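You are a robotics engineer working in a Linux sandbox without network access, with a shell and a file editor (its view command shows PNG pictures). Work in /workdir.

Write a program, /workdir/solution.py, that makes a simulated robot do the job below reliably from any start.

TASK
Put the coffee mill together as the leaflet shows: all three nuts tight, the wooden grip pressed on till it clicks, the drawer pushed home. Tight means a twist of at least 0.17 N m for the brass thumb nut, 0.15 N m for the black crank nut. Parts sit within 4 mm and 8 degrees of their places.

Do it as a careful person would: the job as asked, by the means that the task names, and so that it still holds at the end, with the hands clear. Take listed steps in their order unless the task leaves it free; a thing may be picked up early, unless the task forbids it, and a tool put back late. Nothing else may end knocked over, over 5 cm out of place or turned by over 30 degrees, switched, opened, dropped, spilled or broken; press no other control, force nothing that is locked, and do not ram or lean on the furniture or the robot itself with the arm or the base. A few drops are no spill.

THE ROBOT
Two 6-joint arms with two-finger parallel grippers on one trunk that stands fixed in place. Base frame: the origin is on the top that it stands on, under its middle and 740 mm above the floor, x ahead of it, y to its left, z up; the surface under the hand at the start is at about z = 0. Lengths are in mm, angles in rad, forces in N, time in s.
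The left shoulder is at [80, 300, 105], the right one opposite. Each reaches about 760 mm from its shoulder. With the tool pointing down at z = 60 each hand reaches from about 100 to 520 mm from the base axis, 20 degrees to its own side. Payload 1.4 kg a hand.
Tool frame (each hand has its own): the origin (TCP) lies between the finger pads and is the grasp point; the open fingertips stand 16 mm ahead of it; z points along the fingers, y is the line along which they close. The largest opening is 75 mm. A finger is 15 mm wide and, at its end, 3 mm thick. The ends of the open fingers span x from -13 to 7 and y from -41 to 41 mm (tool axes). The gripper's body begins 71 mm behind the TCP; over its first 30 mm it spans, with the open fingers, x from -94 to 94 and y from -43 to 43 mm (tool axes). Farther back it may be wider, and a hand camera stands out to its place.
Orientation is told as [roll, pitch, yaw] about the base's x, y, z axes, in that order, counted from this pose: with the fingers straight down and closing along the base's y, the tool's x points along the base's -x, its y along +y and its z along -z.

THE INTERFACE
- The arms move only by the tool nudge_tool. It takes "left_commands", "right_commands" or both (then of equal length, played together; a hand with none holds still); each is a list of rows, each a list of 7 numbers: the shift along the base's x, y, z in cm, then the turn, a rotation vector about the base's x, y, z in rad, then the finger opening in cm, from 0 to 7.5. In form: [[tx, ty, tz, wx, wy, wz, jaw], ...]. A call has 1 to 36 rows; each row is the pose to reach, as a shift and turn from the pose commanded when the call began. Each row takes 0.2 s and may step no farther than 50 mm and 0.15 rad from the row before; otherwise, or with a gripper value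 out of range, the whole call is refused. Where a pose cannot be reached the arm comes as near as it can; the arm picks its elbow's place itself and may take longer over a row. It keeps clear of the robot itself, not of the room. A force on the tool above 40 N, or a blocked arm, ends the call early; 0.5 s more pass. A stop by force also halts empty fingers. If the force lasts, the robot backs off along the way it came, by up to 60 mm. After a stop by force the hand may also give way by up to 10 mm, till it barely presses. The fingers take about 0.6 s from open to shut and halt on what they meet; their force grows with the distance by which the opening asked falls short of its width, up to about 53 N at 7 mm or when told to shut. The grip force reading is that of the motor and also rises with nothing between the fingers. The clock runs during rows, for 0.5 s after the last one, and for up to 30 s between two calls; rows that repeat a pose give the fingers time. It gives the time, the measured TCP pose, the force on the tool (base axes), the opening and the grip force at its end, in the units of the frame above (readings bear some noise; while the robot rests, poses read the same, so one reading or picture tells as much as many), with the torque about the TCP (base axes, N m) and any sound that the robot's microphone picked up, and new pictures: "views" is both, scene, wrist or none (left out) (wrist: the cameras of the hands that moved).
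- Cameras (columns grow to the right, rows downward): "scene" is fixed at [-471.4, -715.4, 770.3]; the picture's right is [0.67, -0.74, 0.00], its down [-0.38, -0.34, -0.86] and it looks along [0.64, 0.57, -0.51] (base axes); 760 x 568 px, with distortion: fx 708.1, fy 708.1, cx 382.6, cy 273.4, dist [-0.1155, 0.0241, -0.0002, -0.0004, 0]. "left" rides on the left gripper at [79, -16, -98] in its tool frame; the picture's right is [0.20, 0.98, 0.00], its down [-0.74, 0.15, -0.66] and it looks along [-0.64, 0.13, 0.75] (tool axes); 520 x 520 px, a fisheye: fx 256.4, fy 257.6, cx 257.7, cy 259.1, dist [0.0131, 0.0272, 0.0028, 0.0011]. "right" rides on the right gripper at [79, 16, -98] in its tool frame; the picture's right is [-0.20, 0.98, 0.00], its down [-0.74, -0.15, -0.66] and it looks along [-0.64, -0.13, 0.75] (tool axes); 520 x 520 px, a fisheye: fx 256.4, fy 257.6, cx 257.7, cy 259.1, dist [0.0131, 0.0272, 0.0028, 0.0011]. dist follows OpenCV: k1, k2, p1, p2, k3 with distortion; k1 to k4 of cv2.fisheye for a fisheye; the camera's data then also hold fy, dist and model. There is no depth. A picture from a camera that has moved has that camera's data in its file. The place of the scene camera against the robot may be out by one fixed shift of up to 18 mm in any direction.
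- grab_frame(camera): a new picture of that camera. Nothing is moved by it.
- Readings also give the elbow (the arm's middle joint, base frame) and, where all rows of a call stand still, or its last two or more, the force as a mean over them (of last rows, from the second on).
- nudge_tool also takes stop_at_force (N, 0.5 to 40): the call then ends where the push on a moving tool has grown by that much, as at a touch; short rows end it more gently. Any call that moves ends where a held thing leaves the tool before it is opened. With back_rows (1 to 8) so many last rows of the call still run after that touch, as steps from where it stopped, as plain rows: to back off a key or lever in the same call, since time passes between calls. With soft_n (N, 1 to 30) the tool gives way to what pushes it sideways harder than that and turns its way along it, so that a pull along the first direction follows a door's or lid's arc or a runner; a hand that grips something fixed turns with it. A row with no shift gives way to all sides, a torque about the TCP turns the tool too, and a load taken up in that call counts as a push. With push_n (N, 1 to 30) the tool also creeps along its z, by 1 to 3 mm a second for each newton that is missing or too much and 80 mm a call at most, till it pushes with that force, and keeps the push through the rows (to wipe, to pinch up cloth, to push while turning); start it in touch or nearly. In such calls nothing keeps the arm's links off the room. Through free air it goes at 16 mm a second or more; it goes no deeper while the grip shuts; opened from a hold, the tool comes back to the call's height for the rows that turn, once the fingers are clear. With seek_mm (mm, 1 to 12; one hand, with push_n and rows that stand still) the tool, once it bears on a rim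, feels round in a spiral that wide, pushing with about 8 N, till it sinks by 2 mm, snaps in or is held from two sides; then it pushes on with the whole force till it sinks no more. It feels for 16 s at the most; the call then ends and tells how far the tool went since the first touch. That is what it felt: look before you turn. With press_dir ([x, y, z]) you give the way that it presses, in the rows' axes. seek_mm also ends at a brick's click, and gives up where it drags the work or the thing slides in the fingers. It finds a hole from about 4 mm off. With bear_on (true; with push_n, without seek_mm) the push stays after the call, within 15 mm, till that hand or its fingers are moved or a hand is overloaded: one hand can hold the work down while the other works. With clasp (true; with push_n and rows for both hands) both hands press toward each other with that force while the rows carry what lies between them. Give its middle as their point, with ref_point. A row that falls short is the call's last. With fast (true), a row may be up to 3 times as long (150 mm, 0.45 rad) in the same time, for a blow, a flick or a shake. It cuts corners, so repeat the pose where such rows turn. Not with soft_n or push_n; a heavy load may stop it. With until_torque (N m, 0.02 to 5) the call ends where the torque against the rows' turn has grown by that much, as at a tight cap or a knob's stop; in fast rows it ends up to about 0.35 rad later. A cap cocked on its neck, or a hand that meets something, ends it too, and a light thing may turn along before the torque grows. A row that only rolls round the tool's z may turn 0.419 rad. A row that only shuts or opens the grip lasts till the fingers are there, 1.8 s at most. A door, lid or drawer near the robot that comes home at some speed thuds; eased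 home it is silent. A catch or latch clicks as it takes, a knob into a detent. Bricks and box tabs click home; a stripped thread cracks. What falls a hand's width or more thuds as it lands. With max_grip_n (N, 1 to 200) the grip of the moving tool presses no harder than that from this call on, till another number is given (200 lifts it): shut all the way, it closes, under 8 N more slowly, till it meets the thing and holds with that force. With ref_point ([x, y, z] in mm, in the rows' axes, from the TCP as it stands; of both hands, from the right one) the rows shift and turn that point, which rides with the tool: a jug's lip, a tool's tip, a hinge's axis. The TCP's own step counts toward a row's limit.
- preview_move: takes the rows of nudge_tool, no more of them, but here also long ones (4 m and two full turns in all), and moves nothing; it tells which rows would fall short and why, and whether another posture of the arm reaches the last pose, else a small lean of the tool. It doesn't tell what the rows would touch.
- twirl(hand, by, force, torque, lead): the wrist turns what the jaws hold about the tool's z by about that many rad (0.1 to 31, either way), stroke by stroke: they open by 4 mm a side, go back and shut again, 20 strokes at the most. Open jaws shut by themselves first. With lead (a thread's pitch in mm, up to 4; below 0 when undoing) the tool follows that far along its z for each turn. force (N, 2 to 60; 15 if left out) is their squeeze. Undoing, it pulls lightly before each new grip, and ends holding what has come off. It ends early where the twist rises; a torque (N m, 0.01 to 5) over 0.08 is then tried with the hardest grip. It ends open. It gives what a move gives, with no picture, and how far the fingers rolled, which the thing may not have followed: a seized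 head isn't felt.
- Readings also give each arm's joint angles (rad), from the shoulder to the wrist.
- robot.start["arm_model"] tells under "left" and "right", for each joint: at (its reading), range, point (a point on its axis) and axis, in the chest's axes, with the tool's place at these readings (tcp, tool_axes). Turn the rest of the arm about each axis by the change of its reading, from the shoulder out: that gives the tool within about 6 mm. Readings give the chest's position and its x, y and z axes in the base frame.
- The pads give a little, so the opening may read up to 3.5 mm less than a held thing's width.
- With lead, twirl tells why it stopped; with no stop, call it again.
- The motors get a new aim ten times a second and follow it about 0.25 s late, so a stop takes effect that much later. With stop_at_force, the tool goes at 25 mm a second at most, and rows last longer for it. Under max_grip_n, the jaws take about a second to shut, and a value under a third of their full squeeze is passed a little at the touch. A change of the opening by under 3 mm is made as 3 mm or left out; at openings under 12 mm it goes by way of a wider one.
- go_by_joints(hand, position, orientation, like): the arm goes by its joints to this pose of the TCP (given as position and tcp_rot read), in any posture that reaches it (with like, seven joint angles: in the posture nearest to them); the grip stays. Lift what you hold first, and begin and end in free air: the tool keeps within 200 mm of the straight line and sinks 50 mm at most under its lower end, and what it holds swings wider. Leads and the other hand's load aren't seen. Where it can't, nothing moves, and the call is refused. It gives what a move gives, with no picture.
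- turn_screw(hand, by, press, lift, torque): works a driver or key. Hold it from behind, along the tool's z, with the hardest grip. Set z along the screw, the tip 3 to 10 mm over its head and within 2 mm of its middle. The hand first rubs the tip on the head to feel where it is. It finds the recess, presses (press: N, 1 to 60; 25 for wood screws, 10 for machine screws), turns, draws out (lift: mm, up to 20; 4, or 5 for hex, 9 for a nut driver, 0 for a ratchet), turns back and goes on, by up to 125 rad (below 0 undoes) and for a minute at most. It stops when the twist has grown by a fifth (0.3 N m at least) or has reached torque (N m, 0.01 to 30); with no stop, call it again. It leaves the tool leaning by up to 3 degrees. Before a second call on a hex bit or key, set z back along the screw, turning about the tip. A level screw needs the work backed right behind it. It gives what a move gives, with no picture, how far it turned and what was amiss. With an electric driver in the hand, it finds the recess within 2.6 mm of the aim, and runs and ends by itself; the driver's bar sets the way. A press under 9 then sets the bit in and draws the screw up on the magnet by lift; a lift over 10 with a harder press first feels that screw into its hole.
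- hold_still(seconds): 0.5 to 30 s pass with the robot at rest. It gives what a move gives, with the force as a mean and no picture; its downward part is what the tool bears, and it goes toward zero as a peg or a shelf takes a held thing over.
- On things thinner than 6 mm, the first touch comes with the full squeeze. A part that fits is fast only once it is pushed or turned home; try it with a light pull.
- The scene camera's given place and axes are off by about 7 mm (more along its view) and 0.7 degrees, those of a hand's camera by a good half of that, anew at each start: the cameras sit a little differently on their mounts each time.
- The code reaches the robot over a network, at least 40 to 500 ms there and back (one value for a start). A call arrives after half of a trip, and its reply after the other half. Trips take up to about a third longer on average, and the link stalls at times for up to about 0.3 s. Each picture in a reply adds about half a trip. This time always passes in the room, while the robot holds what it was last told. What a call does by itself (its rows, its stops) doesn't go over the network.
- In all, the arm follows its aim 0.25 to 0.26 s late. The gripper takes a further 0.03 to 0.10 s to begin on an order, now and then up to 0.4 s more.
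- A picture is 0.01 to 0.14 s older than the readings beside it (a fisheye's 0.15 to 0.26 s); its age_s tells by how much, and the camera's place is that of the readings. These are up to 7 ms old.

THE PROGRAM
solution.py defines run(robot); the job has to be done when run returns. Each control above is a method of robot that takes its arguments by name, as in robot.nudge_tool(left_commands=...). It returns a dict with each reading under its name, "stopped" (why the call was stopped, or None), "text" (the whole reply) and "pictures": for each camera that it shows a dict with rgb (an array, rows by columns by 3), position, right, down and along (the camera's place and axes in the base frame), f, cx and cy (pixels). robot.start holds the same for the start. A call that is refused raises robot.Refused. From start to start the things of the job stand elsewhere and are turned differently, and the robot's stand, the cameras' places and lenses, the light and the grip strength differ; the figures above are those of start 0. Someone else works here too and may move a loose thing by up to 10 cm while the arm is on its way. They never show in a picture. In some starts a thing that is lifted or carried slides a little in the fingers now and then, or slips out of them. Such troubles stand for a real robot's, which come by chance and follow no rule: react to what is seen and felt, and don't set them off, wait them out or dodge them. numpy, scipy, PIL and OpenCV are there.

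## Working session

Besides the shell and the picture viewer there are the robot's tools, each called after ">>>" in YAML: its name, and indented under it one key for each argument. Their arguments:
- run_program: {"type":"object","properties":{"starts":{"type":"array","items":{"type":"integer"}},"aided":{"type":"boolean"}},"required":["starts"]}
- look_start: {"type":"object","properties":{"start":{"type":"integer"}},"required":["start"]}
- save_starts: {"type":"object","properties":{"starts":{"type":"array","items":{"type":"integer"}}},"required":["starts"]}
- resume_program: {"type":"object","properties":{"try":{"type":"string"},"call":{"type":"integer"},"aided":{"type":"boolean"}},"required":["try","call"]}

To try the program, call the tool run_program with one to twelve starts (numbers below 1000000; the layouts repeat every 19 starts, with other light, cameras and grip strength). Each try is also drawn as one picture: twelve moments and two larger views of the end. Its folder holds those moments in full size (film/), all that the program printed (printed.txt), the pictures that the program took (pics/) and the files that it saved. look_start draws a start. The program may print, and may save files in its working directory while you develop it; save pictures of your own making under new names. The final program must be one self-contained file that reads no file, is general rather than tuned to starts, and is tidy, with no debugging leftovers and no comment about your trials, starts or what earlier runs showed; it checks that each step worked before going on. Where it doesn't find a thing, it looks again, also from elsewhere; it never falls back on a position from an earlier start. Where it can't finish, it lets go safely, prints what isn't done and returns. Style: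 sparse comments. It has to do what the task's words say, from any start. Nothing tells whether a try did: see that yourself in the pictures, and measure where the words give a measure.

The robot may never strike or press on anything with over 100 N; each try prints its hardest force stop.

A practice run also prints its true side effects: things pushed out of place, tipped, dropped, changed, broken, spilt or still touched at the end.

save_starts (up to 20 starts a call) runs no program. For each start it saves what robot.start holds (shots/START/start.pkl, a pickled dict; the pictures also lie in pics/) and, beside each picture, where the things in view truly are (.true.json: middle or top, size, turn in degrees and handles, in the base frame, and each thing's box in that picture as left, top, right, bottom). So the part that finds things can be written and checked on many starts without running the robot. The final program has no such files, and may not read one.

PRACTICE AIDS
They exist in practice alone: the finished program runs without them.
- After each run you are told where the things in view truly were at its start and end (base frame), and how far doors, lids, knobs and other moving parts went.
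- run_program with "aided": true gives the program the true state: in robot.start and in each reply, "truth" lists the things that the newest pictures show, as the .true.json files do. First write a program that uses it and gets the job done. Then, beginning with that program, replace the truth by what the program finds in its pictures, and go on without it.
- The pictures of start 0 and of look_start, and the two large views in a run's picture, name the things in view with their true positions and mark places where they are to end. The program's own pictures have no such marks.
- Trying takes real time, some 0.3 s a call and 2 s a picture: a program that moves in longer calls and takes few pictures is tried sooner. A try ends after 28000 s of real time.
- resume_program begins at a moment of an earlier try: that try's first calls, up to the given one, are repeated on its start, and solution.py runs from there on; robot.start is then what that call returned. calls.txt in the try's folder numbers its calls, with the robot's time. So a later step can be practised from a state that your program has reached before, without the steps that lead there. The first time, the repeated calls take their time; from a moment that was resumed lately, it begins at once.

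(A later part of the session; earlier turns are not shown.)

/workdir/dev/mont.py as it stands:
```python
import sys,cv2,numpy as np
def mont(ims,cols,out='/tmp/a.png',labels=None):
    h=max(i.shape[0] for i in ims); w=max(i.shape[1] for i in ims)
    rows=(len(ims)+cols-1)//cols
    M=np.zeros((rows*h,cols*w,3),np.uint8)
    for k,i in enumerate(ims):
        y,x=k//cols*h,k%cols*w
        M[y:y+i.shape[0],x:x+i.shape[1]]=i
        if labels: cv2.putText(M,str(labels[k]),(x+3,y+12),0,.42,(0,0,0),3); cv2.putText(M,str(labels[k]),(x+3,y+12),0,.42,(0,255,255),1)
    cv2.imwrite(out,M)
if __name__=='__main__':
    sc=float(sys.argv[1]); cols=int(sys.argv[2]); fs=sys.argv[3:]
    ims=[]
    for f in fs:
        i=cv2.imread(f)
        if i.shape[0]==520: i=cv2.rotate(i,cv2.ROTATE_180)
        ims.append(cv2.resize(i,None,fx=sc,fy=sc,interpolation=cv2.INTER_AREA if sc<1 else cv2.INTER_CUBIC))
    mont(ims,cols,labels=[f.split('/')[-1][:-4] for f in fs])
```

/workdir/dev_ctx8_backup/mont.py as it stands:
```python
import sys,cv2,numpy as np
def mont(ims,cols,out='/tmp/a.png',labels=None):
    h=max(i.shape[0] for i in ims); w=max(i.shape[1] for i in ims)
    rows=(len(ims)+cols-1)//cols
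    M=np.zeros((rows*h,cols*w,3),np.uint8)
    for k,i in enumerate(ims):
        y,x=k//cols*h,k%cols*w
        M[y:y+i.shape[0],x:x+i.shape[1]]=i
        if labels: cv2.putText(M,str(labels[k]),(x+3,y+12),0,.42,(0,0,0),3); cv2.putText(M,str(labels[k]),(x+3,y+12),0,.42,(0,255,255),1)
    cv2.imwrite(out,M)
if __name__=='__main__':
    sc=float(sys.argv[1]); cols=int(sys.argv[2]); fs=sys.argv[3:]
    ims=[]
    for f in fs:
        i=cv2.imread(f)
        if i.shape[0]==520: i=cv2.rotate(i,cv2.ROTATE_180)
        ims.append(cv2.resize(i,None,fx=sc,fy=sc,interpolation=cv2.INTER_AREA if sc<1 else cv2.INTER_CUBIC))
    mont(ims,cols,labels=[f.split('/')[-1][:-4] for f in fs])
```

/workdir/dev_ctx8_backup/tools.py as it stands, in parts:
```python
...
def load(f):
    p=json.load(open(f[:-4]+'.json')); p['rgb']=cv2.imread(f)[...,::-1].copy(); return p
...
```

```bash
cd /workdir/dev; R=../runs/042_start80; ./lg $R 170 111 200 | cut -c1-150 | grep -v "sink\|HELD" | head -70; ./lg $R 170 390 600 | cut -c1-170 | head -60
```

```text
[111] peck 12 [0. 0.] [-1.09 -0.15 11.49] None
[113] at [-0.75 -0.03 11.86] 0.28 [1.80 -2.10 0.40] [([330 137 122] [95 148] -44 0)]
[114] peck 12 [0. 0.] [-1.07 0.18 12.39] None
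[115] at [-0.97 -0.49 12.06] 0.38 [2 -2.40 2] [([330 137 122] [95 149] -45 1)]
[116] peck 12 [0. 0.] [-1.24 1.26 13.1 ] None
[118] cross 0.44 [-0.05 0.03 0.08][ 0. -0. 0.] 0.09
[118] at [-1.14 0.56 12.7 ] 0.19 [0.90 -1.90 1.60] [([330 138 122] [96 149] -45 0)]
[119] peck 12 [0.6 0. ] [-1.38 1.17 13.23] None
[120] at [-1.16 1.52 12.97] 0.60 [1.70 -1.20 -0.80] [([330 139 123] [96 149] -45 0)]
[121] peck 12 [ 0.36 -0.28] [-1.35 0.01 12.06] None
[122] at [-0.93 0.64 11.86] 0.21 [2.50 -2.30 0.70] [([330 138 122] [95 148] -44 0)]
[123] peck 12 [ 0.95 -1.57] [-0.97 -0.75 13.05] None
[125] cross 0.45 [-0.02 0.01 0.04][ 0.1 0. -0. ] 0.05
[125] at [-0.73 -0.91 12.92] 0.34 [1.30 -1 -0.10] [([330 136 123] [97 149] -45 0)]
[126] peck 12 [ 1.45 -0.02] [-1.47 0.79 14.02] None
[127] at [-1.79 -0.17 14.29] 0.56 [0.20 0.20 -1.40] [([330 137 124] [98 150] -45 0)]
[128] peck 12 [ 1.03 -0.49] [-1.43 1.25 14.02] None
[129] at [-1.66 0.55 13.78] 0.73 [-0.50 -0.80 -0.30] [([330 138 124] [97 150] -45 0)]
[130] peck 12 [ 3.03 -0.92] [-0.16 0.4 13.73] None
[132] cross 0.44 [-0.04 0.02 0.03][ 0.1 -0.1 0. ] 0.05
[132] at [ 0.46 0.81 12.71] 0.89 [1.50 -1 -0.70] [([332 138 122] [95 149] -44 1)]
[133] peck 12 [1.73 0.91] [-1.35 2.31 13.16] None
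[134] at [-1.15 2.03 13.19] 0.58 [2.40 -2 0] [([330 139 123] [96 149] -44 0)]
[135] peck 12 [ 1.43 -1.52] [-1.79 0.75 14.58] None
[136] at [-1.31 1.95 13.96] 1.09 [1.80 -2.30 -0.60] [([330 139 124] [96 151] -44 1)]
[137] peck 12 [ 3.79 -1.38] [ 1.01 1.22 14.53] None
[139] cross 0.44 [-0. -0. -0.04][ 0. -0.1 0. ] -0.03
[139] at [ 0.55 0.7 14.46] 0.98 [1.40 -2 -0.70] [([332 138 124] [97 151] -45 1)]
[140] peck 12 [ 0.93 -1.28] [-2.27 -0.14 13.98] None
[141] at [-1.88 0.42 13.62] 0.79 [1.90 -1.20 -0.20] [([330 138 123] [97 150] -44 1)]
[142] peck 12 [ 3.12 -3.43] [-0.8 -2.19 13.96] None
[143] at [-0.68 -2.4 14.05] 0.88 [3 -0.90 -1.30] [([331 135 124] [97 151] -45 1)]
[144] peck 12 [ 2.94 -0.16] [-1.08 1.96 15.69] None
[146] cross 0.46 [-0.03 -0. 0.02][-0. -0. -0.] 0.03
[146] at [-1.79 0.74 15.57] 1.23 [1.30 -1.20 -1.40] [([330 138 125] [98 153] -45 1)]
[147] peck 12 [ 0.84 -2.36] [-3.13 -0.44 14.29] None
[148] at [-2.2 0.75 14.36] 0.85 [2.50 -1.70 -0.20] [([329 138 124] [97 151] -44 1)]
[149] peck 12 [ 4.48 -1.83] [ 1.64 0.49 16.38] None
[150] at [ 1.14 -0.74 16.71] 0.90 [0.50 -0.60 -0.80] [([333 136 126] [100 153] -45 1)]
[151] peck 12 [1.27 0.36] [-2.02 3.52 14.76] None
[153] cross 0.45 [-0.05 0.02 0.11][ 0.1 -0. 0. ] 0.12
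[153] at [-1.91 3.8 14.43] 1.28 [1.40 -3 -0.80] [([330 141 124] [97 151] -45 1)]
[153] TROUBLE the hopper does not go down
[153] ---- checkpoint trouble
[158] put down hopper [-0.59 0.63 -0.33][-0. 0. 0.] 0.15
[165] guesses spindle [5.25 5.15 5.13 5.12 5.09 5.04]
[165] spindle top [-0.14 -0.98] [([331 137 118] [62 173] -138 0) ([331 137 49] [0 97] -88 0)]
[166] locate hopper [(0.56 3.70 0) (0.06 -1.50 0) (0.05 -1.70 0)]
[166] plan hopper left 1.68 20.38 20 [-1.75 -0.47 50.6 ]
[172] gripped hopper 58.90 60.40 [0.21 0.13 0.06][-0.1 -0.1 -0.2]
[172] in hand [ 1.25 -0.2 -0.41][ 0. 0.3 -0.6] -0.02
[174] at mill 0.53
[175] watch right [ -6.33 -215.73 3.74] [ 0.94 -0.31 -0.16]
[175] cross 0.52 [-0.38 0.14 0.82][ 0.1 0. -0.1] 0.91
[176] at [ 0.53 -0.33 48.82] 0.70 [2.10 -2.60 0] [([333 136 159] [133 186] -43 0)]
[177] peck 44 [-0.04 -0.3 ] [-0.27 -0.95 41.49] None
[179] at [ 0.03 0.51 28. ] 0.67 [3.90 -2.30 -0.20] [([332 136 138] [112 165] -43 0)]
[180] peck 23 [-0.03 -0.24] [-1.82 -0. 20.95] None
[182] peck 12 [0. 0.] [-1.53 0.1 9.2 ] None
[185] at [-0.84 -0.78 1.15] 1.65 [2 -1.50 0] [([331 137 111] [84 137] -43 1)]
[188] check hopper 0.53 [-0.89 -0.83 1.04] 0.93 [([331 137 110] [84 136] -43 0)]
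[188] ===== 4 first thumb nut
[188] ---- checkpoint step4
[190] locate nut1 [(0.55 2.70 1) (0.54 2.60 1) (0.43 1.50 43) (0.38 1.30 56)]
[190] plan nut1 left 4.68 10.79 10 [-1.85 0. 21.8 ]
[195] gripped nut1 23.90 24.30 [ 0.42 -0.07 -1.67][ 0.4 -0. -0.3]
[195] in hand [ 4.14 -0.05 -2.08][ 0.1 2.4 -0.3] -0.04
[197] restart 0.31 [0.29 0.14 0.3 0.14 0.08 0.12 0.31]
[197] at mill 0.31
[198] watch right [ -34.92 -212.58 -0.54] [ 0.76 0.05 -0.65]
[390] turn 15 True stop3: the torque grew by the amount 0.01 [-0.65 1.33 0.94] [-1.40 1.30 0.60] -0.13 23.70
[392] check nut2 0.58 [-0.11 -0.23 0.9 ] 0.75 [([283 182 98] [89 108] 143 0) ([380 91 98] [89 108] -122 0)]
[392] ===== 6 bush
[392] ---- checkpoint step6
[394] guesses spindle [1.4 1.07 0.99][54.1 30.7 28.6]
[394] spindle top [2.55 0.85] [([332 137 118] [62 173] -138 0) ([331 137 49] [0 97] -88 0)]
[415] locate bush [(0.27 0.50 95) (0.15 -0.30 61) (0.15 -0.30 62) (0.14 -0.40 0)]
[416] locate bush [(0.19 -0.10 61) (0.14 -0.50 89) (0.12 -0.60 0) (0.12 -0.70 62)]
[417] locate bush [(0.15 -0.50 61) (0.12 -0.70 178) (0.10 -0.70 0) (0.12 -0.70 0)]
[418] locate bush [(0.27 0.40 93) (0.22 0.10 64) (0.20 0 92) (0.14 -0.40 0)]
[419] locate bush [(0.32 0.70 64) (0.31 0.70 64) (0.11 -0.50 0) (0.09 -0.50 62)]
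[420] locate bush [(0.32 0.70 64) (0.31 0.70 64) (0.11 -0.50 0) (0.09 -0.50 62)]
[420] TROUBLE the bush was not found
[420] ---- checkpoint trouble
[424] guesses spindle [1.14 1.13 1.12][63.1 60.8 -4.2]
[424] spindle top [2.41 2.58] [([332 137 118] [62 173] -138 0) ([331 137 49] [0 97] -88 0)]
[445] locate bush [(0.29 0.60 90) (0.29 0.60 90) (0.26 0.40 88) (0.20 0 88)]
[446] locate bush [(0.19 -0.10 62) (0.17 -0.20 179) (0.15 -0.50 1) (0.12 -0.50 90)]
[447] locate bush [(0.19 -0.10 62) (0.17 -0.20 179) (0.12 -0.50 90) (0.11 -0.50 0)]
[448] locate bush [(0.32 0.60 68) (0.28 0.40 95) (0.22 0.20 92) (0.08 -0.30 63)]
[449] locate bush [(0.25 0.30 63) (0.20 0 90) (0.21 0 63) (0.19 -0 90)]
[450] locate bush [(0.25 0.30 63) (0.20 0 90) (0.19 -0 90) (0.17 -0.10 63)]
[451] locate bush [(0.13 -0.40 179) (0.12 -0.50 0) (0.11 -0.60 62) (0.11 -0.60 89)]
[452] locate bush [(0.19 -0 89) (0.16 -0.20 5) (0.15 -0.30 61) (0.13 -0.30 87)]
[453] locate bush [(0.19 -0 89) (0.16 -0.20 5) (0.16 -0.20 169) (0.15 -0.30 61)]
[453] TROUBLE the bush was not found
[453] ---- checkpoint trouble
[457] guesses spindle [1.3 1.23 1.19][66.2 64.6 63.9]
[457] spindle top [2.51 0.25] [([332 137 118] [62 173] -138 0) ([331 137 49] [0 97] -88 0)]
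[478] locate bush [(0.25 0.30 89) (0.22 0.10 89) (0.19 -0.10 0) (0.18 -0.10 0)]
[479] locate bush [(0.20 -0 64) (0.16 -0.30 179) (0.13 -0.40 89) (0.10 -0.50 0)]
[480] locate bush [(0.20 -0 64) (0.16 -0.30 179) (0.13 -0.40 89) (0.14 -0.40 1)]
[481] locate bush [(0.34 0.90 93) (0.28 0.50 89) (0.27 0.50 90) (0.18 -0.10 64)]
[482] locate bush [(0.13 -0.70 62) (0.11 -0.70 0) (0.05 -0.90 63) (0.11 -0.90 178)]
[483] locate bush [(0.16 -0.40 67) (0.14 -0.60 87) (0.05 -0.90 63) (0.04 -0.90 62)]
[483] TROUBLE the bush was not found
[483] ---- checkpoint trouble
[487] guesses spindle [1.19 1.16 1.14][64.7 64.3 63.2]
[487] spindle top [ 2.38 -1.29] [([332 137 118] [62 173] -138 0) ([331 137 49] [0 97] -88 0)]
[508] locate bush [(0.10 -0.60 62) (0.09 -0.70 62) (0.07 -0.70 0) (0.07 -1 179)]
[509] locate bush [(0.23 0.20 93) (0.23 0.20 90) (0.22 0.10 91) (0.22 0.10 93)]
[510] locate bush [(0.31 0.50 79) (0.23 0.20 90) (0.23 0.10 83) (0.23 0.10 82)]
[511] locate bush [(0.24 0.20 89) (0.18 -0.10 1) (0.17 -0.20 0) (0.16 -0.20 90)]
[512] locate bush [(0.15 -0.30 0) (0.15 -0.40 179) (0.12 -0.50 90) (0.15 -0.50 62)]
[513] locate bush [(0.16 -0.20 0) (0.12 -0.60 0) (0.13 -0.70 1) (0.10 -0.80 165)]
[514] locate bush [(0.31 0.60 91) (0.27 0.40 90) (0.25 0.30 64) (0.25 0.30 64)]
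[515] locate bush [(0.27 0.50 90) (0.27 0.40 62) (0.21 0.10 63) (0.21 0.10 0)]
[516] locate bush [(0.18 -0.20 63) (0.18 -0.20 94) (0.18 -0.20 94) (0.17 -0.20 93)]
[516] TROUBLE the bush was not found
[516] ---- checkpoint trouble
[520] guesses spindle [1.32 1.26 1.26][71. 69.3 68.2]
[520] spindle top [ 2.08 -0.25] [([332 137 118] [62 173] -138 0) ([331 137 49] [0 97] -88 0)]
[541] locate bush [(0.33 0.90 91) (0.33 0.80 91) (0.29 0.60 89) (0.18 -0.10 0)]
[542] locate bush [(0.18 -0.10 64) (0.16 -0.30 179) (0.14 -0.60 62) (0.14 -0.60 1)]
[543] locate bush [(0.19 -0.10 90) (0.18 -0.10 64) (0.17 -0.20 0) (0.16 -0.30 179)]
[544] locate bush [(0.15 -0.30 90) (0.12 -0.30 0) (0.15 -0.30 91) (0.08 -0.50 0)]
[545] locate bush [(0.32 0.60 99) (0.24 0.30 97) (0.18 -0.20 66) (0.12 -0.50 0)]
[546] locate bush [(0.46 1.30 102) (0.27 0.50 98) (0.21 0.20 65) (0.17 -0.30 65)]
[546] shift bush 102.57 -> left [165. -79.88 0. ] 140 14.71 37.43 37.43 102.57
[547] Traceback (most recent call last):
```

```bash
cd /workdir/dev; cat find.py calib.py; sed -n 1,82p parts.py
```

```text
# Colour against the table's as (light, red, blue): the mean, then the lower triangle of its spread.
MATERIALS = dict(
    table=(-0.06, 0.00, 0.00, 0.25, 0.000, 0.030, 0.003, 0.010, 0.020),
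    board=(0.27, 0.325, -0.08, 0.19, -0.014, 0.020, 0.024, -0.014, 0.025),
    beech=(-0.27, 0.44, -0.22, 0.30, -0.037, 0.036, 0.058, -0.058, 0.056),
    maple=(0.09, 0.41, -0.23, 0.20, -0.014, 0.020, 0.035, -0.020, 0.028),
    walnut=(-0.50, 0.53, -0.11, 0.27, -0.021, 0.040, 0.062, -0.047, 0.041),
    copper=(-0.85, 0.82, -0.58, 0.46, -0.153, 0.093, 0.141, -0.059, 0.139),
    brass=(-0.13, 0.43, -0.74, 0.36, -0.075, 0.041, 0.230, -0.115, 0.114),
    black=(-0.80, 0.22, 0.15, 0.28, -0.005, 0.028, 0.012, -0.017, 0.032),
    steel=(-0.30, 0.26, 0.04, 0.33, -0.028, 0.045, 0.061, -0.070, 0.039),
    white=(0.36, 0.22, 0.12, 0.29, -0.011, 0.024, 0.020, -0.015, 0.024))

# Materials, the tilts at which it can rest, and its symmetry about z (degrees).
LOOKS = dict(
    body=(['walnut'], [0], 90), leaflet=(['white'], [0], 360), dish=(['black', 'white'], [0], 0),
    hopper=(['copper'], [0], 180), drawer=(['beech', 'maple', 'walnut'], [0], 360), cover=(['black'], [0, 180], 0),
    spindle=(['steel', 'black', 'white'], [0], 0), ring=(['steel', 'black', 'white'], [0, 180, 22], 0), crank=(['steel', 'white'], [0], 360),
    nut=(['brass'], [0, 180, 90, 54], 0), washer=(['brass'], [0], 0), cap=(['black'], [0, 180, 96, 60], 0),
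    bush=(['white'], [0, 180, 90, 63], 0), grip=(['maple'], [0, 78, 54], 0))

Found = namedtuple('Found', 'pose merit edge colour')


def material_map(view, names):
    if view.materials is None:
        c = np.float32(view.colour).transpose(2, 0, 1)
        odds = []
        for light, red, blue, a, b, d, e, f, g in MATERIALS.values():
            u = (c[2] - light) / a
            v = (c[0] - red - b * u) / d
            w = (c[1] - blue - e * u - f * v) / g
            odds.append(np.float32(1 / (a * d * g)) / (1 + (u * u + v * v + w * w) / 5) ** 4)
        view.materials = dict(zip(MATERIALS, np.uint8(odds * (250 / (sum(odds) + 0.5)) + 0.5)))
    return sum(view.materials[name] for name in names)


def share(views, names, P):
    """How much of these materials the views see at the points; what the mill hides is left out."""
    total, weight = np.zeros((2, *P.shape[:-1]))
    for view in views:
        L = apply(inv(view.C), P)
        uv, far = view.lens.project(L), np.linalg.norm(L, axis=-1)
        w = view.sees(uv, far) * (200 / far) ** 3
        total += w * sample(material_map(view, names), uv) / 250
        weight += w if 'walnut' in names else w * (1 - 0.8 * sample(material_map(view, ['walnut']), uv) / 250)
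    return total / (weight + 0.02)


@lru_cache(None)
def probes(name):
    """Points within the thing, and points just beside it."""
    shape = SHAPES[name]
    gap = 3 + shape.radius / 20
    P = np.random.default_rng(1).uniform(shape.low - 2 * gap, np.minimum(shape.high, [300, 300, 110]) + 2 * gap, (60000, 3))
    off = np.min([Obstacles([item]).distances(P)[0] for item in BULK[name]], 0)
    within = shape.inside(P) & (P[:, 2] < 110)
    return P[within][:90], P[(off > gap) & (off < 2 * gap)][:130]


def rests(name):
    """The ways it can lie on a level top, its middle above the origin."""
    shape, (_, tilts, period) = SHAPES[name], LOOKS[name]
    for tilt in tilts:
        span = period if tilt in (0, 180) else 360
        for yaw in np.arange(0, max(span, 1), np.clip(420 / shape.radius, 4, 24)):
            R = rz(np.radians(yaw)) @ ry(np.radians(tilt))
            yield (tilt, yaw // 90), pose(R, [*-(R @ shape.middle)[:2], -(shape.corners @ R[2]).min()])


def best_views(views, point, count):
    near = [(np.linalg.norm(point - v.C[:3, 3]), k) for k, v in enumerate(views)]
    return [views[k] for far, k in sorted(near) if views[k].sees(views[k].pixels(point), far - 10)
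            and not any(shape.hides(apply(inv(views[k].C @ U), [point]), inv(U)[:3, 3])[0] for shape, U in views[k].screens)][:count]


def refine(name, T, views, prior, reaches=(5, 3, 2)):
    shape = SHAPES[name]
    about, inward = apply(T, shape.middle), [inv(view.C) for view in views]
    f = fit([(view, shape) for view in views], lambda x: [Ci @ moved(T, x, about) for Ci in inward], prior, reaches=reaches)
    T = moved(T, f.x, about)
    within, beside = (apply(T, P) for P in probes(name))
    colour = share(views, LOOKS[name][0], within).mean() - 0.5 * share(views, LOOKS[name][0], beside).mean()
    edge = (f.score * f.seen).sum() / (f.seen.sum() + 10)
    odd = np.sum((f.x / prior)[2:5] ** 2)
    return Found(T, (edge - 0.2) * np.sqrt(f.seen.sum()) * np.sqrt(max(colour, 0.01)) * np.exp(-odd / 60), edge, colour)


def columns(low, high, step):
    return np.stack(np.meshgrid(np.arange(low[0], high[0], step), np.arange(low[1], high[1], step), [0.0], indexing='ij'), -1)[:, :, 0]


def hot_spots(name, views, world, low, high, count):
    """Places where the thing's colour fills its footprint but not the surroundings."""
    radius, (within, beside) = SHAPES[name].radius, probes(name)
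    cell = max(radius / 14, 4)
    grid = columns(low, high, cell)
    grid[..., 2] = world.support(grid) + within[:, 2].mean()
    colour, heat = share(views, LOOKS[name][0], grid).astype(np.float32), 0
    bins = (np.arange(-int(radius / cell) - 4, int(radius / cell) + 6) - 0.5) * cell
    for _, T in rests(name):
        inner, outer = (np.histogram2d(*apply(T, P)[:, :2].T, bins)[0] for P in (within, beside))
        outer *= inner == 0
        kernel = cv2.GaussianBlur(inner / inner.sum() - outer / outer.sum(), (3, 3), 0.5)
        heat = np.maximum(heat, cv2.filter2D(colour, -1, kernel, borderType=cv2.BORDER_REPLICATE))
    taken = world.taken(name)
    heat *= np.array([taken.distances(row).min(0) for row in grid]) > within[:, :2].std(0).min()
    heat *= (grid[..., 2] < TOP) | ('walnut' not in LOOKS[name][0])
    spots, least = [], 0.2 * heat.max()
    while len(spots) < count and heat.max() > least:
        spots.append(grid.reshape(-1, 3)[heat.argmax()])
        heat[np.linalg.norm((grid - spots[-1])[..., :2], axis=2) < 0.8 * radius] = 0
    return spots


def guesses_at(name, views, world, centre):
    """Resting poses near a spot, rated by colour: the best of each tilt and heading."""
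    shape, (within, beside) = SHAPES[name], probes(name)
    cell = float(np.clip(shape.radius / 14, 2.5, 10))
    play = int(shape.radius * 0.3 / cell + 3)
    half, rise = play + int((1.1 * shape.radius + 7) / cell + 1), max(cell, 4)
    floor = columns(centre - half * cell, centre + (half + 0.5) * cell, cell)
    base = TOP * (world.support(centre) == TOP)
    heights = np.arange(0, min(shape.high[2], 110) + 30, rise)
    volume = share(views, LOOKS[name][0], floor[:, :, None] + (base + heights[:, None]) * UP)
    at = np.argwhere(np.ones((2 * play + 1,) * 2)) + half - play
    ground, best = world.support(floor[at[:, 0], at[:, 1]]), {}
    for group, T in rests(name):
        score = 0
        for P, sign in ((apply(T, within), 1), (apply(T, beside), -0.8)):
            P = P[P[:, 2] > 0]
            i = np.clip(at[:, None] + np.rint(P[:, :2] / cell).astype(int), 0, 2 * half)
            k = np.clip(np.rint((ground[:, None] - base + P[:, 2]) / rise).astype(int), 0, len(heights) - 1)
            score = score + sign * volume[i[..., 0], i[..., 1], k].mean(1)
        k = score.argmax()
        if score[k] > best.get(group, (-1,))[0]:
            best[group] = score[k], shifted(T, floor[tuple(at[k])] + ground[k] * UP)
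    return sorted(best.values(), key=lambda guess: -guess[0] - 0.25 * (abs(guess[1][2, 2]) > 0.99))


def search(name, views, world, low, high, hints=(), spots=10):
    """The poses between two corners on the table at which the thing may lie, best first."""
    shape, found = SHAPES[name], []

    def tried(T, near):
        close = np.linalg.norm(near[0].C[:3, 3] - T[:3, 3]) < 14 * shape.radius
        reaches = (13, 9, 6, 4, 2) if close and shape.radius > 20 else (9, 6, 4, 2) if close else (6, 4, 2)
        f = refine(name, T, near[:5], world.leeway(name, T), reaches)
        if np.mean(world.taken(name).distances(apply(f.pose, probes(name)[0])).min(0) < -1) > 0.15:
            return 0
        found.append(f)
        return f.edge

    for T in hints:
        near = best_views(views, apply(T, shape.middle), 5)
        if near:
            tried(T, near)
    for centre in hot_spots(name, views, world, low, high, spots):
        near = best_views(views, centre, 8)
        guesses = guesses_at(name, near, world, centre) if near else []
        best = 0
        for k, (score, T) in enumerate(guesses[:16]):
            if score > 0.1 and (k < 4 or best > 0.25):
                best = max(best, tried(T, near))
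        if best > 0.5:
            break
    best = max(found, key=lambda f: f.merit, default=None)
    if best and best.edge < 0.55 and world.leeway(name, best.pose)[3] > 0.1:
        centre = apply(best.pose, shape.middle)
        for way in np.arange(6) * np.pi / 3:
            tried(moved(best.pose, np.r_[UP, 0.12 * rz(way)[:, 0]], centre), best_views(views, centre, 5))
    return sorted(found, key=lambda f: -f.merit)


def find_leaflet(views, world):
    """It stands beyond the boards, where the table's colour gives way to its white."""
    mid, cell = (world.boards[0][:3, 3] + world.boards[1][:3, 3]) / 2, 6.0
    grid = columns(mid + [60, -420, 0], mid + [420, 420, 0], cell)
    votes = (0.5 - share(views, ['table', 'board'], grid)).astype(np.float32)
    around, best = columns([-40 * cell] * 2, [40.5 * cell] * 2, cell), []
    for yaw in np.arange(-2.3, -0.8, 0.04):
        x, y, _ = np.moveaxis(around @ rz(yaw), -1, 0)
        under, about = (np.abs(x) < 210) & (np.abs(y - 20) < 20), (np.abs(x) < 240) & (np.abs(y) < 40)
        score = cv2.filter2D(votes, -1, (2.0 * under - about).astype(np.float32) / about.sum(), borderType=cv2.BORDER_CONSTANT)
        best.append((score.max(), *grid.reshape(-1, 3)[score.argmax(), :2], yaw))
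    score, *place = max(best)
    T = flat(*place) @ pose(p=(0, 96.5, 0))
    return refine('leaflet', T, best_views(views, apply(T, (0, -96, 20)), 10), vec(8, 8, 0.5, 0.003, 0.003, 0.04), (8, 5, 3))


def face_studs(T, views):
    """Of the mill's two ways to stand square, the one whose studs the views show."""
    def rating(U):
        f = fit([(view, SHAPES['body']) for view in views], lambda x: [inv(view.C) @ moved(U, x) for view in views],
                [1, 1, 0.5, 0.003, 0.003, 0.01], reaches=(3, 2))
        return (f.score - 0.3) @ f.seen

    return max((T, T @ pose(rz(np.pi / 2))), key=rating)


def facing(T, eye):
    return unit(apply(inv(T), eye) - [0, -57, 22])[1] * -1


def shows_opening(T, view):
    """Whether the mill's side at -y has the drawer's opening; None if the view cannot tell."""
    middle, sides = ([(x, -57.2, z) for x in xs for z in (15, 19, 23)] for xs in ((-14, -7, 0, 7, 14), (-48, -40, 40, 48)))
    uv = [view.pixels(apply(T, P)) for P in (middle, sides)]
    if facing(T, view.C[:3, 3]) < 0.3 or not all(view.sees(a).all() for a in uv):
        return None
    inner, outer = (np.median(sample(np.float32(view.colour[..., 0]), a)) for a in uv)
    #D note('opening', inner, outer)
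    return None if outer < 0.3 or 0.06 < outer - inner < 0.13 else bool(outer - inner > 0.1)
def fit_mount(arm, views):
    """Finds the camera's place on the hand from the outlines of the fingers."""
    mirror = np.diag([1.0, -1, 1, 1])
    fingers = [M @ pose(p=(0, view.gap / 2, 0)) for view in views for M in (np.eye(4), mirror)]
    found = fit([(view, FINGER) for view in views for _ in range(2)], lambda x: [inv(moved(arm.mount, x)) @ U for U in fingers],
                [3, 2, 3, 0.007, 0.007, 0.007], reaches=(14, 10, 7, 5, 3, 2, 2))
    arm.mount = moved(arm.mount, found.x)
    return found


def is_table(view):
    red, blue, _ = np.float32(view.colour).transpose(2, 0, 1)
    return view.valid & (np.abs(red) < 0.11) & (np.abs(blue) < 0.12)


def is_board(view):
    red, blue, light = np.float32(view.colour).transpose(2, 0, 1)
    return view.valid & (np.abs(red - 0.34) < 0.09) & (np.abs(blue + 0.1) < 0.11) & (light > -0.25)


def flat(x, y, yaw, z=0.0):
    return pose(rz(yaw), (x, y, z))


def rough_boards(views):
    """The two boards' places (x, y, yaw) by colour alone."""
    cell = 5.0
    grid = np.stack(np.meshgrid(np.arange(-40, 620, cell), np.arange(-600, 700, cell), [BOARD], indexing='ij'), -1)[:, :, 0]
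    votes, count = np.zeros((2, *grid.shape[:2]), np.float32)
    for view in views:
        uv = view.pixels(grid)
        weight = view.sees(uv) * (300 / np.linalg.norm(grid - view.C[:3, 3], axis=2)) ** 3
        wood, table = (sample(mask.astype(np.float32), uv) for mask in (is_board(view), is_table(view)))
        votes += weight * (wood - table)
        count += weight
    votes /= count + 0.3
    around = np.stack(np.meshgrid(*[np.arange(-32, 33) * cell] * 2, indexing='ij'), -1)
    boards = []
    for _ in range(2):
        best = []
        for yaw in np.arange(-np.pi, 0, 0.06):
            inside = (np.abs(around @ rz(yaw)[:2, :2]) < [120, 100]).all(-1).astype(np.float32)
            score = cv2.filter2D(votes, -1, inside / inside.sum(), borderType=cv2.BORDER_CONSTANT)
            best.append((score.max(), *grid.reshape(-1, 3)[score.argmax(), :2], yaw))
        score, *place = max(best)
        if score < 0.15:
            raise Trouble('the two boards were not found')
        votes[(np.abs(apply(inv(flat(*place)), grid)[..., :2]) < [130, 110]).all(-1)] = -1
        boards.append(place)
    return np.array(boards)


def cameras(views, arms, x):
    n = len(CALIBRATION_SPREAD)
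    theta = {arm: x[k * n:(k + 1) * n] for k, arm in enumerate(arms)}
    return [real_pose(view.arm.side, view.q, theta[view.arm]) @ view.arm.mount for view in views]


def adopt(views, arms, x):
    for arm, theta in zip(arms, np.split(x[:len(arms) * len(CALIBRATION_SPREAD)], len(arms))):
        arm.theta = theta
    for view, C in zip(views, cameras(views, arms, x)):
        view.C = C


def rough_calibration(views, arms):
    """Brings the borders between wood and table, as all views see them, onto two rectangles."""
    boards, rays, square = rough_boards(views), [], np.ones((5, 5), np.uint8)
    for view in views:
        wood, table = (cv2.morphologyEx(m.astype(np.uint8), cv2.MORPH_OPEN, square) for m in (is_board(view), is_table(view)))
        uv = np.argwhere(cv2.dilate(wood, square) & cv2.dilate(table, square))[::12, ::-1]
        rays.append(view.lens.rays(uv[np.linalg.norm(view.on_plane(uv, 4) - view.C[:3, 3], axis=1) < 520]))

    def misses(x):
        rims = [flat(*place) for place in boards + x[-6:].reshape(2, 3)]
        found = []
        for C, ray in zip(cameras(views, arms, x), rays):
            d = ray @ C[:3, :3].T
            far = (5 - C[2, 3]) / d[:, 2]
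            off = np.array([(np.abs(apply(inv(T), C[:3, 3] + d * far[:, None])[:, :2]) - [120, 100]).max(1) for T in rims])
            found.append(off.min(0) * 300 / far)
        return np.concatenate(found)

    spread_ = np.r_[np.tile(CALIBRATION_SPREAD, len(arms)), [30, 30, 0.15] * 2]
    x = np.zeros(len(spread_))
    for width in np.geomspace(30, 3, 12):
        r = misses(x)
        J = np.array([misses(x + 1e-4 * e) - r for e in np.diag(spread_)]).T / 1e-4
        w = 0.05 / (width ** 2 * (1 + (r / width) ** 2) ** 2)
        x -= spread_ * np.linalg.solve(J.T @ (J * w[:, None]) + np.eye(len(x)), J.T @ (w * r) + x / spread_)
    adopt(views, arms, x)
    return [flat(*place) for place in boards + x[-6:].reshape(2, 3)]


def calibrate(views, arms, marks, reaches):
    """Edge fit of both arms' errors and of the landmarks, given as (shape, pose); returns their new poses."""
    def places(x):
        return [moved(T, (dx, dy, 0, 0, 0, yaw)) for (_, T), (dx, dy, yaw) in zip(marks, x[-3 * len(marks):].reshape(-1, 3))]

    def poses(x):
        Ts = places(x)
        return [Ci @ T for Ci in map(inv, cameras(views, arms, x)) for T in Ts]

    prior = np.r_[np.tile(CALIBRATION_SPREAD, len(arms)), [15, 15, 0.1] * len(marks)]
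    start = np.r_[np.concatenate([arm.theta for arm in arms]), [0] * 3 * len(marks)]
    found = fit([(view, shape) for view in views for shape, _ in marks], poses, prior * 0.4, start, reaches)
    adopt(views, arms, found.x)
    return places(found.x), found
def loft(*sections):
    corners = [[(x, y, z) for x in (far, near) for y in (inner, outer)] for z, far, near, inner, outer in sections]
    return Shape(*(Hull(a + b) for a, b in zip(corners, corners[1:])))


def stepped(bore, neck, step, radius, height):
    return Shape(Lathe([(bore, 0), (neck, 0), (neck, step), (radius, step), (radius, height), (bore, height)]))


FINGER = loft((13.5, -2.05, 7.87, -0.59, 2.27), (10.8, -7.0, 6.96, -0.43, 3.37), (-11.85, -29.2, 6.96, 0.89, 7.38),
              (-54.1, -66.1, 6.96, 3.36, 24.9), (-62.0, -74.1, 6.96, 3.82, 24.9))
STUDS = [vec(47, 47, 0), vec(-47, -47, 0)]
TOP = 83.9
BOARD = 8.0

SHAPES = dict(
    board=Shape(box(-120, 120, -100, 100, 0, BOARD)),
    leaflet=Shape(Hull([(x, y + d, z) for x in (-210, 210) for y, z in ((-96.5, 0), (37, 265)) for d in (0, 3)]),
                  box(-210, 210, -95, 96.5, 0, 2)),
    dish=Shape(Lathe([(0, 0), (18, 0), (26, 20), (23.5, 20), (17, 4), (0, 4)]),
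               Lathe([(17.5 * np.sin(a), 22 - 17.5 * np.cos(a)) for a in np.linspace(0, np.pi, 13)])),
    body=Shape(
        box(-66.7, 66.7, -66.7, 66.7, 0, 11.9), box(-57.2, -29.2, -57.2, 57.2, 11, 73.4),
        box(29.2, 57.2, -57.2, 57.2, 11, 73.4), box(-56, 56, -56.6, 56.6, 50.6, 73.4), box(-56, 56, 49, 56.6, 11, 72),
        box(-64.9, 64.9, -64.9, 64.9, 72.4, TOP), tube(23.1, 25.7, TOP, 87.6), tube(15.2, 15.25, TOP, TOP + 0.05),
        *(tube(0, 2.85, TOP - 1, 96, s) for s in STUDS)),
    ring=Shape(Lathe([(14.6, 0), (21.7, 0), (21.7, 16), (18.3, 16)])),
    spindle=Shape(
        Lathe([(0, 0), (3, 0), (3, 13.8), (5, 13.8), (13.2, 23), (13.2, 24), (5.4, 42.2), (4.9, 42.2), (4.9, 88.3), (0, 88.3)]),
        box(-3.25, 3.25, -3.25, 3.25, 87.3, 98.5), tube(0, 2.9, 97.5, 110.2)),
    cup=Shape(tube(14.8, 17.9, BOARD, 33)),
    hopper=Shape(
        Lathe([(26.8, 0), (29.75, 0), (29.75, 16.8), (24.15, 21.7), (29.2, 34.8), (30.4, 52.1), (27.65, 52.1),
               (26.7, 34.8), (18.3, 21.7), (26.8, 15.8)]), tube(8.35, 11.8, 46, 50.1),
        *(s for g in (-1, 1) for s in (box(g * 28, g * 60.5, -8.8, 8.8, 0.6, 4.7), box(g * 11, g * 28.6, -2.8, 2.8, 46, 49.3),
                                       tube(3.6, 10.9, 0.6, 4.7, (g * 66.5, 0, 0))))),
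    nut=stepped(3.1, 7.15, 7.1, 12.2, 18.5),
    bush=stepped(5.1, 7.95, 8.65, 11.95, 16.5),
    cover=Shape(Lathe([(12.8, 0), (30.4, 0), (30.4, 3.25), (17.7, 3.25), (17.7, 12.6), (12.8, 12.6)])),
    crank=Shape(
        box(-10, -3.25, -10, 10, 0, 12.2), box(3.25, 10, -10, 10, 0, 12.2), box(-10, 10, -10, -3.25, 0, 12.2),
        box(-10, 10, 3.25, 10, 0, 12.2), box(9, 81, -5.7, 5.7, 4.5, 9), tube(0, 8.9, 4.1, 11, (85.2, 0, 0)),
        tube(0, 3.95, 10, 28.2, (85.2, 0, 0))),
    washer=Shape(tube(4.2, 10.75, 0, 2.8)),
    cap=Shape(Lathe([(0, 12), (3.1, 12), (3.1, 0), (7.8, 0), (7.8, 10.8), (14, 10.8), (14, 19.9), (12.6, 21.6),
                     (9.3, 23.1), (0, 23.6)])),
    grip=Shape(Lathe([(0, 18), (4.4, 18), (4.4, 0), (8.75, 0), (9.6, 6.5), (13.2, 17), (14.4, 24.5), (13.6, 29.5),
                      (11.3, 33), (7.5, 35.2), (0, 35.8)])),
    drawer=Shape(
        box(-27.7, -24.4, -1, 95.5, 0.5, 36.8), box(24.4, 27.7, -1, 95.5, 0.5, 36.8), box(-27.7, 27.7, 92.2, 95.5, 0.5, 36.8),
        box(-27.7, 27.7, -1, 2.5, 0.5, 36.8), box(-27.7, 27.7, -1, 95.5, 0.5, 3.8), box(-37.7, 37.7, -7.1, 0, 0, 45.75),
        Lathe([(0, 0), (3, 0), (3, 11.7), (8.75, 11.7), (8.75, 19.5), (0, 19.5)], (0, -7.1, 22.5), rx(np.pi / 2))))


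def block(x0, x1, y0, y1, z0, z1):
    return pose(p=((x0 + x1) / 2, (y0 + y1) / 2, (z0 + z1) / 2)), vec(x1 - x0, y1 - y0, z1 - z0) / 2, -1


def post(radius, z0, z1, x=0, y=0, bore=None):
    wall = radius if bore is None else (radius - bore) / 2
    return pose(p=(x, y, (z0 + z1) / 2)), vec(wall, 1e3, (z1 - z0) / 2), radius - wall


BULK = dict(
    board=[block(-120, 120, -100, 100, 0, BOARD)],
    leaflet=[(pose(rx(-0.467), (0, -27, 132)), vec(212, 5, 150), -1), block(-210, 210, -97, 97, 0, 3)],
    dish=[post(27, 0, 21), post(18, 0, 40)],
    pegs=[post(5, 0, 20, -85, 55), block(45, 55, 47, 73, 0, 13), block(80, 90, -16, 16, 0, 16)],
    body=[block(-67.5, 67.5, -67.5, 67.5, 0, 12), block(-58, 58, -58, 58, 0, TOP), block(-65, 65, -65, 65, 72, TOP),
          post(26, TOP, 88), *(post(3, TOP, 97, *s[:2]) for s in STUDS)],
    ring=[post(22, 0, 16)], spindle=[post(13.5, 0, 35), post(5, 0, 88), post(4, 0, 111)], cup=[post(18, 0, 33)],
    hopper=[post(30.5, 0, 49.5), post(30.5, 40, 52, bore=27.5), block(-77.5, 77.5, -10, 10, 0, 5)],
    nut=[post(7.5, 0, 8), post(12.5, 7, 19)], bush=[post(8, 0, 9), post(12, 8.5, 17)],
    cover=[post(30.5, 0, 3.5), post(18, 0, 13)],
    crank=[block(-10, 10, -10, 10, 0, 12), block(0, 85, -6, 6, 4, 9), post(9, 4, 11, 85), post(4, 4, 29, 85)],
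    washer=[post(11, 0, 3)], cap=[post(8, 0, 11), post(14, 11, 24)], grip=[post(10, 0, 10), post(14.5, 10, 36)],
    drawer=[block(-28, -24, 0, 96, 0, 37), block(24, 28, 0, 96, 0, 37), block(-28, 28, 20, 96, 0, 37), block(-28, 28, 0, 96, 0, 4),
            block(-38, 38, -7, 0, 0, 46), block(-3, 3, -19, 0, 19, 25.5), block(-9, 9, -26.6, -18.8, 13, 31.3)])

# Each part's seat on the mill: its height; and above that, where the part is clear of the mill,
# where it has to be lined up, and where it is let go.
Seat = namedtuple('Seat', 'height way gates short')
```

```bash
cd /workdir/dev; R=../runs/042_start80; cat off.py; ls $R/pics | grep png | sed -n '1,30p' | tr '\n' ' '; python mont.py 0.55 4 $(ls $R/pics/*.png | sed -n '3p;7p;8p;9p;13p;16p;18p;27p')
```

```text
import json,pickle,glob,sys,os,time
D=os.path.dirname(os.path.abspath(__file__))
MODULES=[m for m in open(D+'/modules.txt').read().split() if os.path.exists(f'{D}/{m}.py')]
for _m in MODULES: exec(compile(open(f"{D}/{_m}.py").read().replace("#D self.rgb","self.rgb").replace("#D note(","note(" if os.environ.get("NOTE") else "#D note("),f'{D}/{_m}.py','exec'))
from mont import mont
np.set_printoptions(precision=2,suppress=True,linewidth=170)
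cv2.setNumThreads(1)
LOGS={int(f.split('start')[1].split('/')[0])%19:f for f in glob.glob(D+'/../runs/00[789]_start*/log.pkl')}
KIND={'coffee mill body':'body','ring burr':'ring','burr spindle':'spindle','copper hopper':'hopper','spindle bush':'bush','hopper cover':'cover','mill crank':'crank','brass washer':'washer','grounds drawer':'drawer','brass thumb nut':'nut','black crank nut':'cap','wooden crank grip':'grip','burr board':'burr board','crank board':'crank board','coffee mill leaflet':'leaflet','small ball dish':'dish'}
class Fake:
    Refused=ValueError
    def __init__(s,start): s.start=start
def truths(replies):
    out={}
    for r in replies:
        for t in r.get('truth',[]):
            if t['name'] in KIND and not any(np.hypot(*(np.array(u['centre'])-t['centre'])[:2])<8 for u in out.get(KIND[t['name']],[])): out.setdefault(KIND[t['name']],[]).append(t)
    return out
def draw(view,objs,centre=None,half=None,size=520,gamma=1):
    C=view.C; Ts=[(s,inv(C)@T) for s,T in objs]
    if centre is None: c=vec(view.rgb.shape[1]/2,view.rgb.shape[0]/2); hp=c[0]
    else:
        c=view.lens.project(apply(inv(C),centre)); hp=half*view.lens.f[0]/np.linalg.norm(centre-C[:3,3])
    k=-size/2/hp
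    A=np.array([[k,0,size/2-k*c[0]],[0,k,size/2-k*c[1]]])
    im=cv2.warpAffine((255*np.clip(view.rgb[...,::-1]/255,0,1)**gamma).astype(np.uint8),A,(size,size),flags=cv2.INTER_CUBIC)
    w=2 if abs(k)>2.5 else 1
    for s,T in Ts:
        l=view.outline(s,T,Ts)
        for (u,v),kd in zip(l.uv@A[:,:2].T+A[:,2],l.kind):
            if 0<=u<size-1 and 0<=v<size-1: im[int(v):int(v)+w,int(u):int(u)+w]=(255,0,255) if kd==2 else (255,255,0)
    return im
def tidy(name,T):
    return T if LOOKS[kind(name)][2] else pose(rz(np.arctan2(T[1, 2], T[0, 2])) @ ry(tilt_of(T)), T[:3, 3])
def note(*a): print(*a)
def load_job(path):
    n,own,arms,world,rd=pickle.load(open(path,'rb')); rd['pictures']={s:dict(right=(1,0,0),down=(0,1,0),along=(0,0,1),position=(0,0,0)) for s in('left','right')}
    job=Job(Fake(rd)); vars(job).update(own); job.world=World(world['boards']); vars(job.world).update(world)
    for a,d in zip(job.arms,arms): vars(a).update({k:v for k,v in d.items() if k!='palm'})
    for a in job.arms:
        if a.table[0]>1: a.table=vec(a.table[0]-a.table[1],a.table[2]-a.table[1],a.table[1])
    return job
def load_view(job,run,pic,pk):
    """pic: pics/NNN_side (no ext), pk: oNNNN_tag.pkl"""
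    d=json.load(open(f'{run}/pics/{pic}.json')); d['rgb']=cv2.imread(f'{run}/pics/{pic}.png')[...,::-1]
    side,q,gap,C,mount,things,held=pickle.load(open(f'{run}/{pk}','rb')); v=View(d,C); v.arm=job.arms[side=='left']; v.q,v.gap=q,gap
    v.mask_hand(mount,gap); v.balance(v.arm.table); v.things=things
    return v
000_left.png 000_right.png 000_scene.png 005_right.png 006_right.png 007_right.png 009_right.png 010_right.png 012_right.png 013_right.png 014_right.png 016_right.png 019_left.png 020_left.png 022_left.png 023_left.png 024_left.png 026_left.png 027_left.png 028_left.png 030_left.png 033_right.png 034_right.png 036_right.png 037_right.png 038_right.png 040_right.png 041_right.png 043_right.png 044_right.png 
```

View /tmp/a.png

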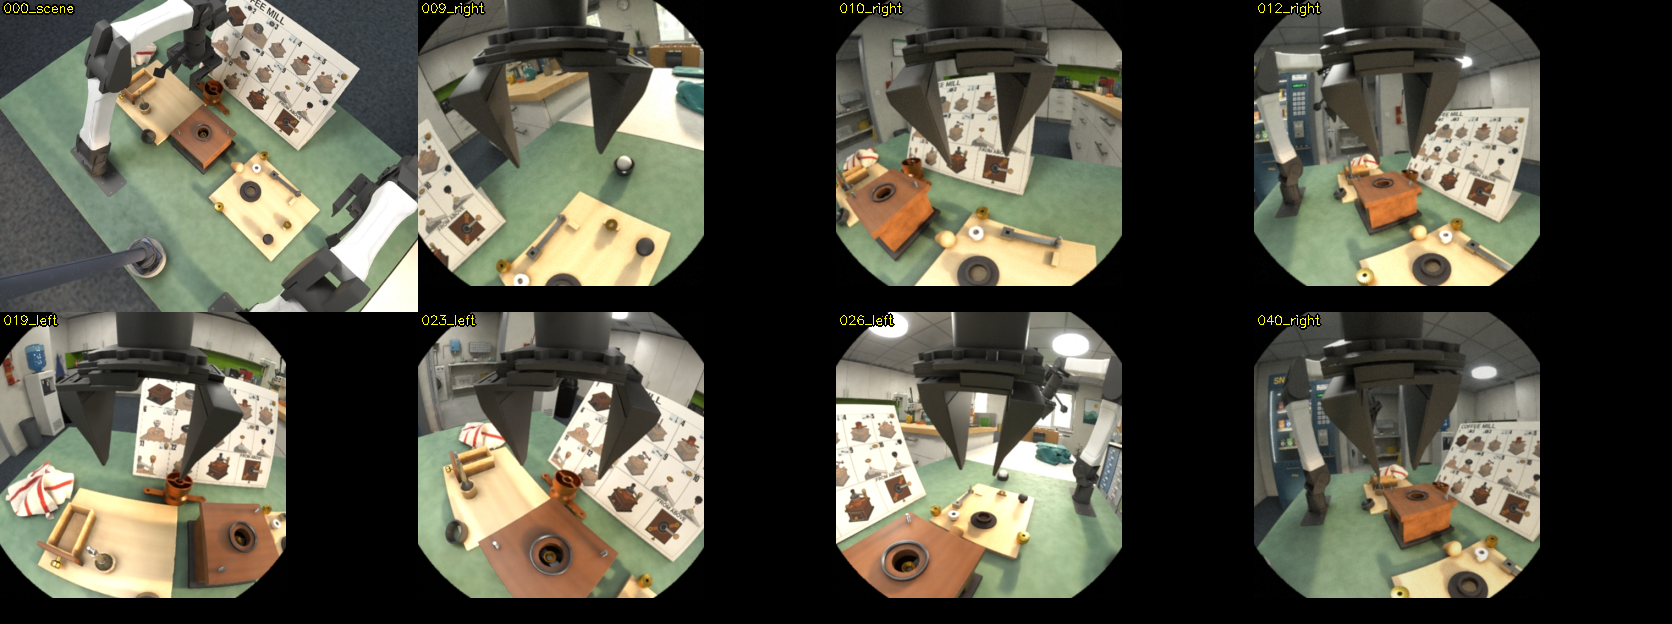

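```bash
cd /workdir/dev; cat t28.py; R=../runs/042_start80; head -c 700 $R/pics/009_right.json; echo; head -5 $R/trace.txt | cut -c1-250; python - <<'E'
import pickle
m=pickle.load(open('../runs/042_start80/moves.pkl','rb')); print(len(m),[ (x[0],x[1]) for x in m[:24]])
E
ls ../shots | tr '\n' ' '
```

```text
from off import *
import cProfile,pstats
def surveyed(L):
    start,log=pickle.load(open(LOGS[L],'rb'))
    job=Job(Fake(start)); job.sweeps=1
    def sweep(arm):
        out=[]
        for side,r in log:
            if side==arm.side and side in r.get('pictures',{}):
                job.readings.update(r); out.append(arm.view())
        return out
    job.sweep=sweep; job.face_drawer=lambda v:0; job.stay_in_touch=lambda:0
    job.survey()
    return job,truths([start]+[r for _,r in log])
if __name__=='__main__':
    pr=cProfile.Profile(); t=time.time(); pr.enable(); job,tr=surveyed(int(sys.argv[1])); pr.disable(); print(time.time()-t)
    pstats.Stats(pr).sort_stats('cumtime').print_stats(45)
{"position": [285.4, -111.1, 268.7], "right": [0.7323, 0.6332, 0.2508], "down": [0.2247, -0.5721, 0.7888], "along": [0.643, -0.5212, -0.5612], "f": 256.4, "cx": 257.7, "cy": 259.1, "fy": 257.6, "dist": [0.0131, 0.0272, 0.0028, 0.0011], "model": "fisheye", "age_s": 0.196}
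1 nudge_tool right (3, [-3.0, 0.0, 7.0, 0.0, -0.24, 0.0, 7.5]) {'views': 'none'} [367.0, -294.7, 200.5] [1.9, -1.0, 3.3] [0.03, 0.04, 0.0] 75.0 None {}
2 nudge_tool left (3, [-3.0, 0.0, 7.0, 0.0, -0.24, 0.0, 7.5]) {'views': 'none'} [368.0, 294.7, 179.9] [3.4, 0.2, 1.9] [-0.01, 0.04, -0.02] 75.0 None {}
3 nudge_tool left (10, [-10.15, 20.09, 8.62, 0.18, -0.39, 0.74, 7.5]) {'views': 'none'} [266.5, 494.0, 265.9] [1.5, 0.7, 2.6] [0.0, 0.04, -0.04] 75.0 None {}
4 nudge_tool right (3, [-1.68, -0.77, -0.04, -0.02, -0.01, 0.0, 7.5]) {'views': 'wrist'} [351.0, -301.9, 199.3] [2.6, -0.1, 2.3] [0.04, 0.02, -0.03] 75.0 None {}
5 nudge_tool right (7, [-12.82, -3.29, -0.55, 0.01, 0.05, -0.2, 5.0]) {'views': 'wrist'} [227.0, -336.9, 195.5] [1.1, 0.3, 1.4] [-0.08, -0.03, -0.05] 49.9 None {}
426 [(3, 'left'), (4, 'right'), (5, 'right'), (6, 'right'), (7, 'right'), (8, 'right'), (9, 'right'), (10, 'right'), (11, 'right'), (12, 'right'), (13, 'right'), (14, 'left'), (15, 'left'), (16, 'left'), (17, 'left'), (18, 'left'), (19, 'left'), (20, 'left'), (21, 'left'), (22, 'left'), (23, 'left'), (24, 'right'), (25, 'right'), (26, 'right')]
0 1 10 11 12 13 14 15 16 17 18 2 3 4 5 6 7 8 9 
```

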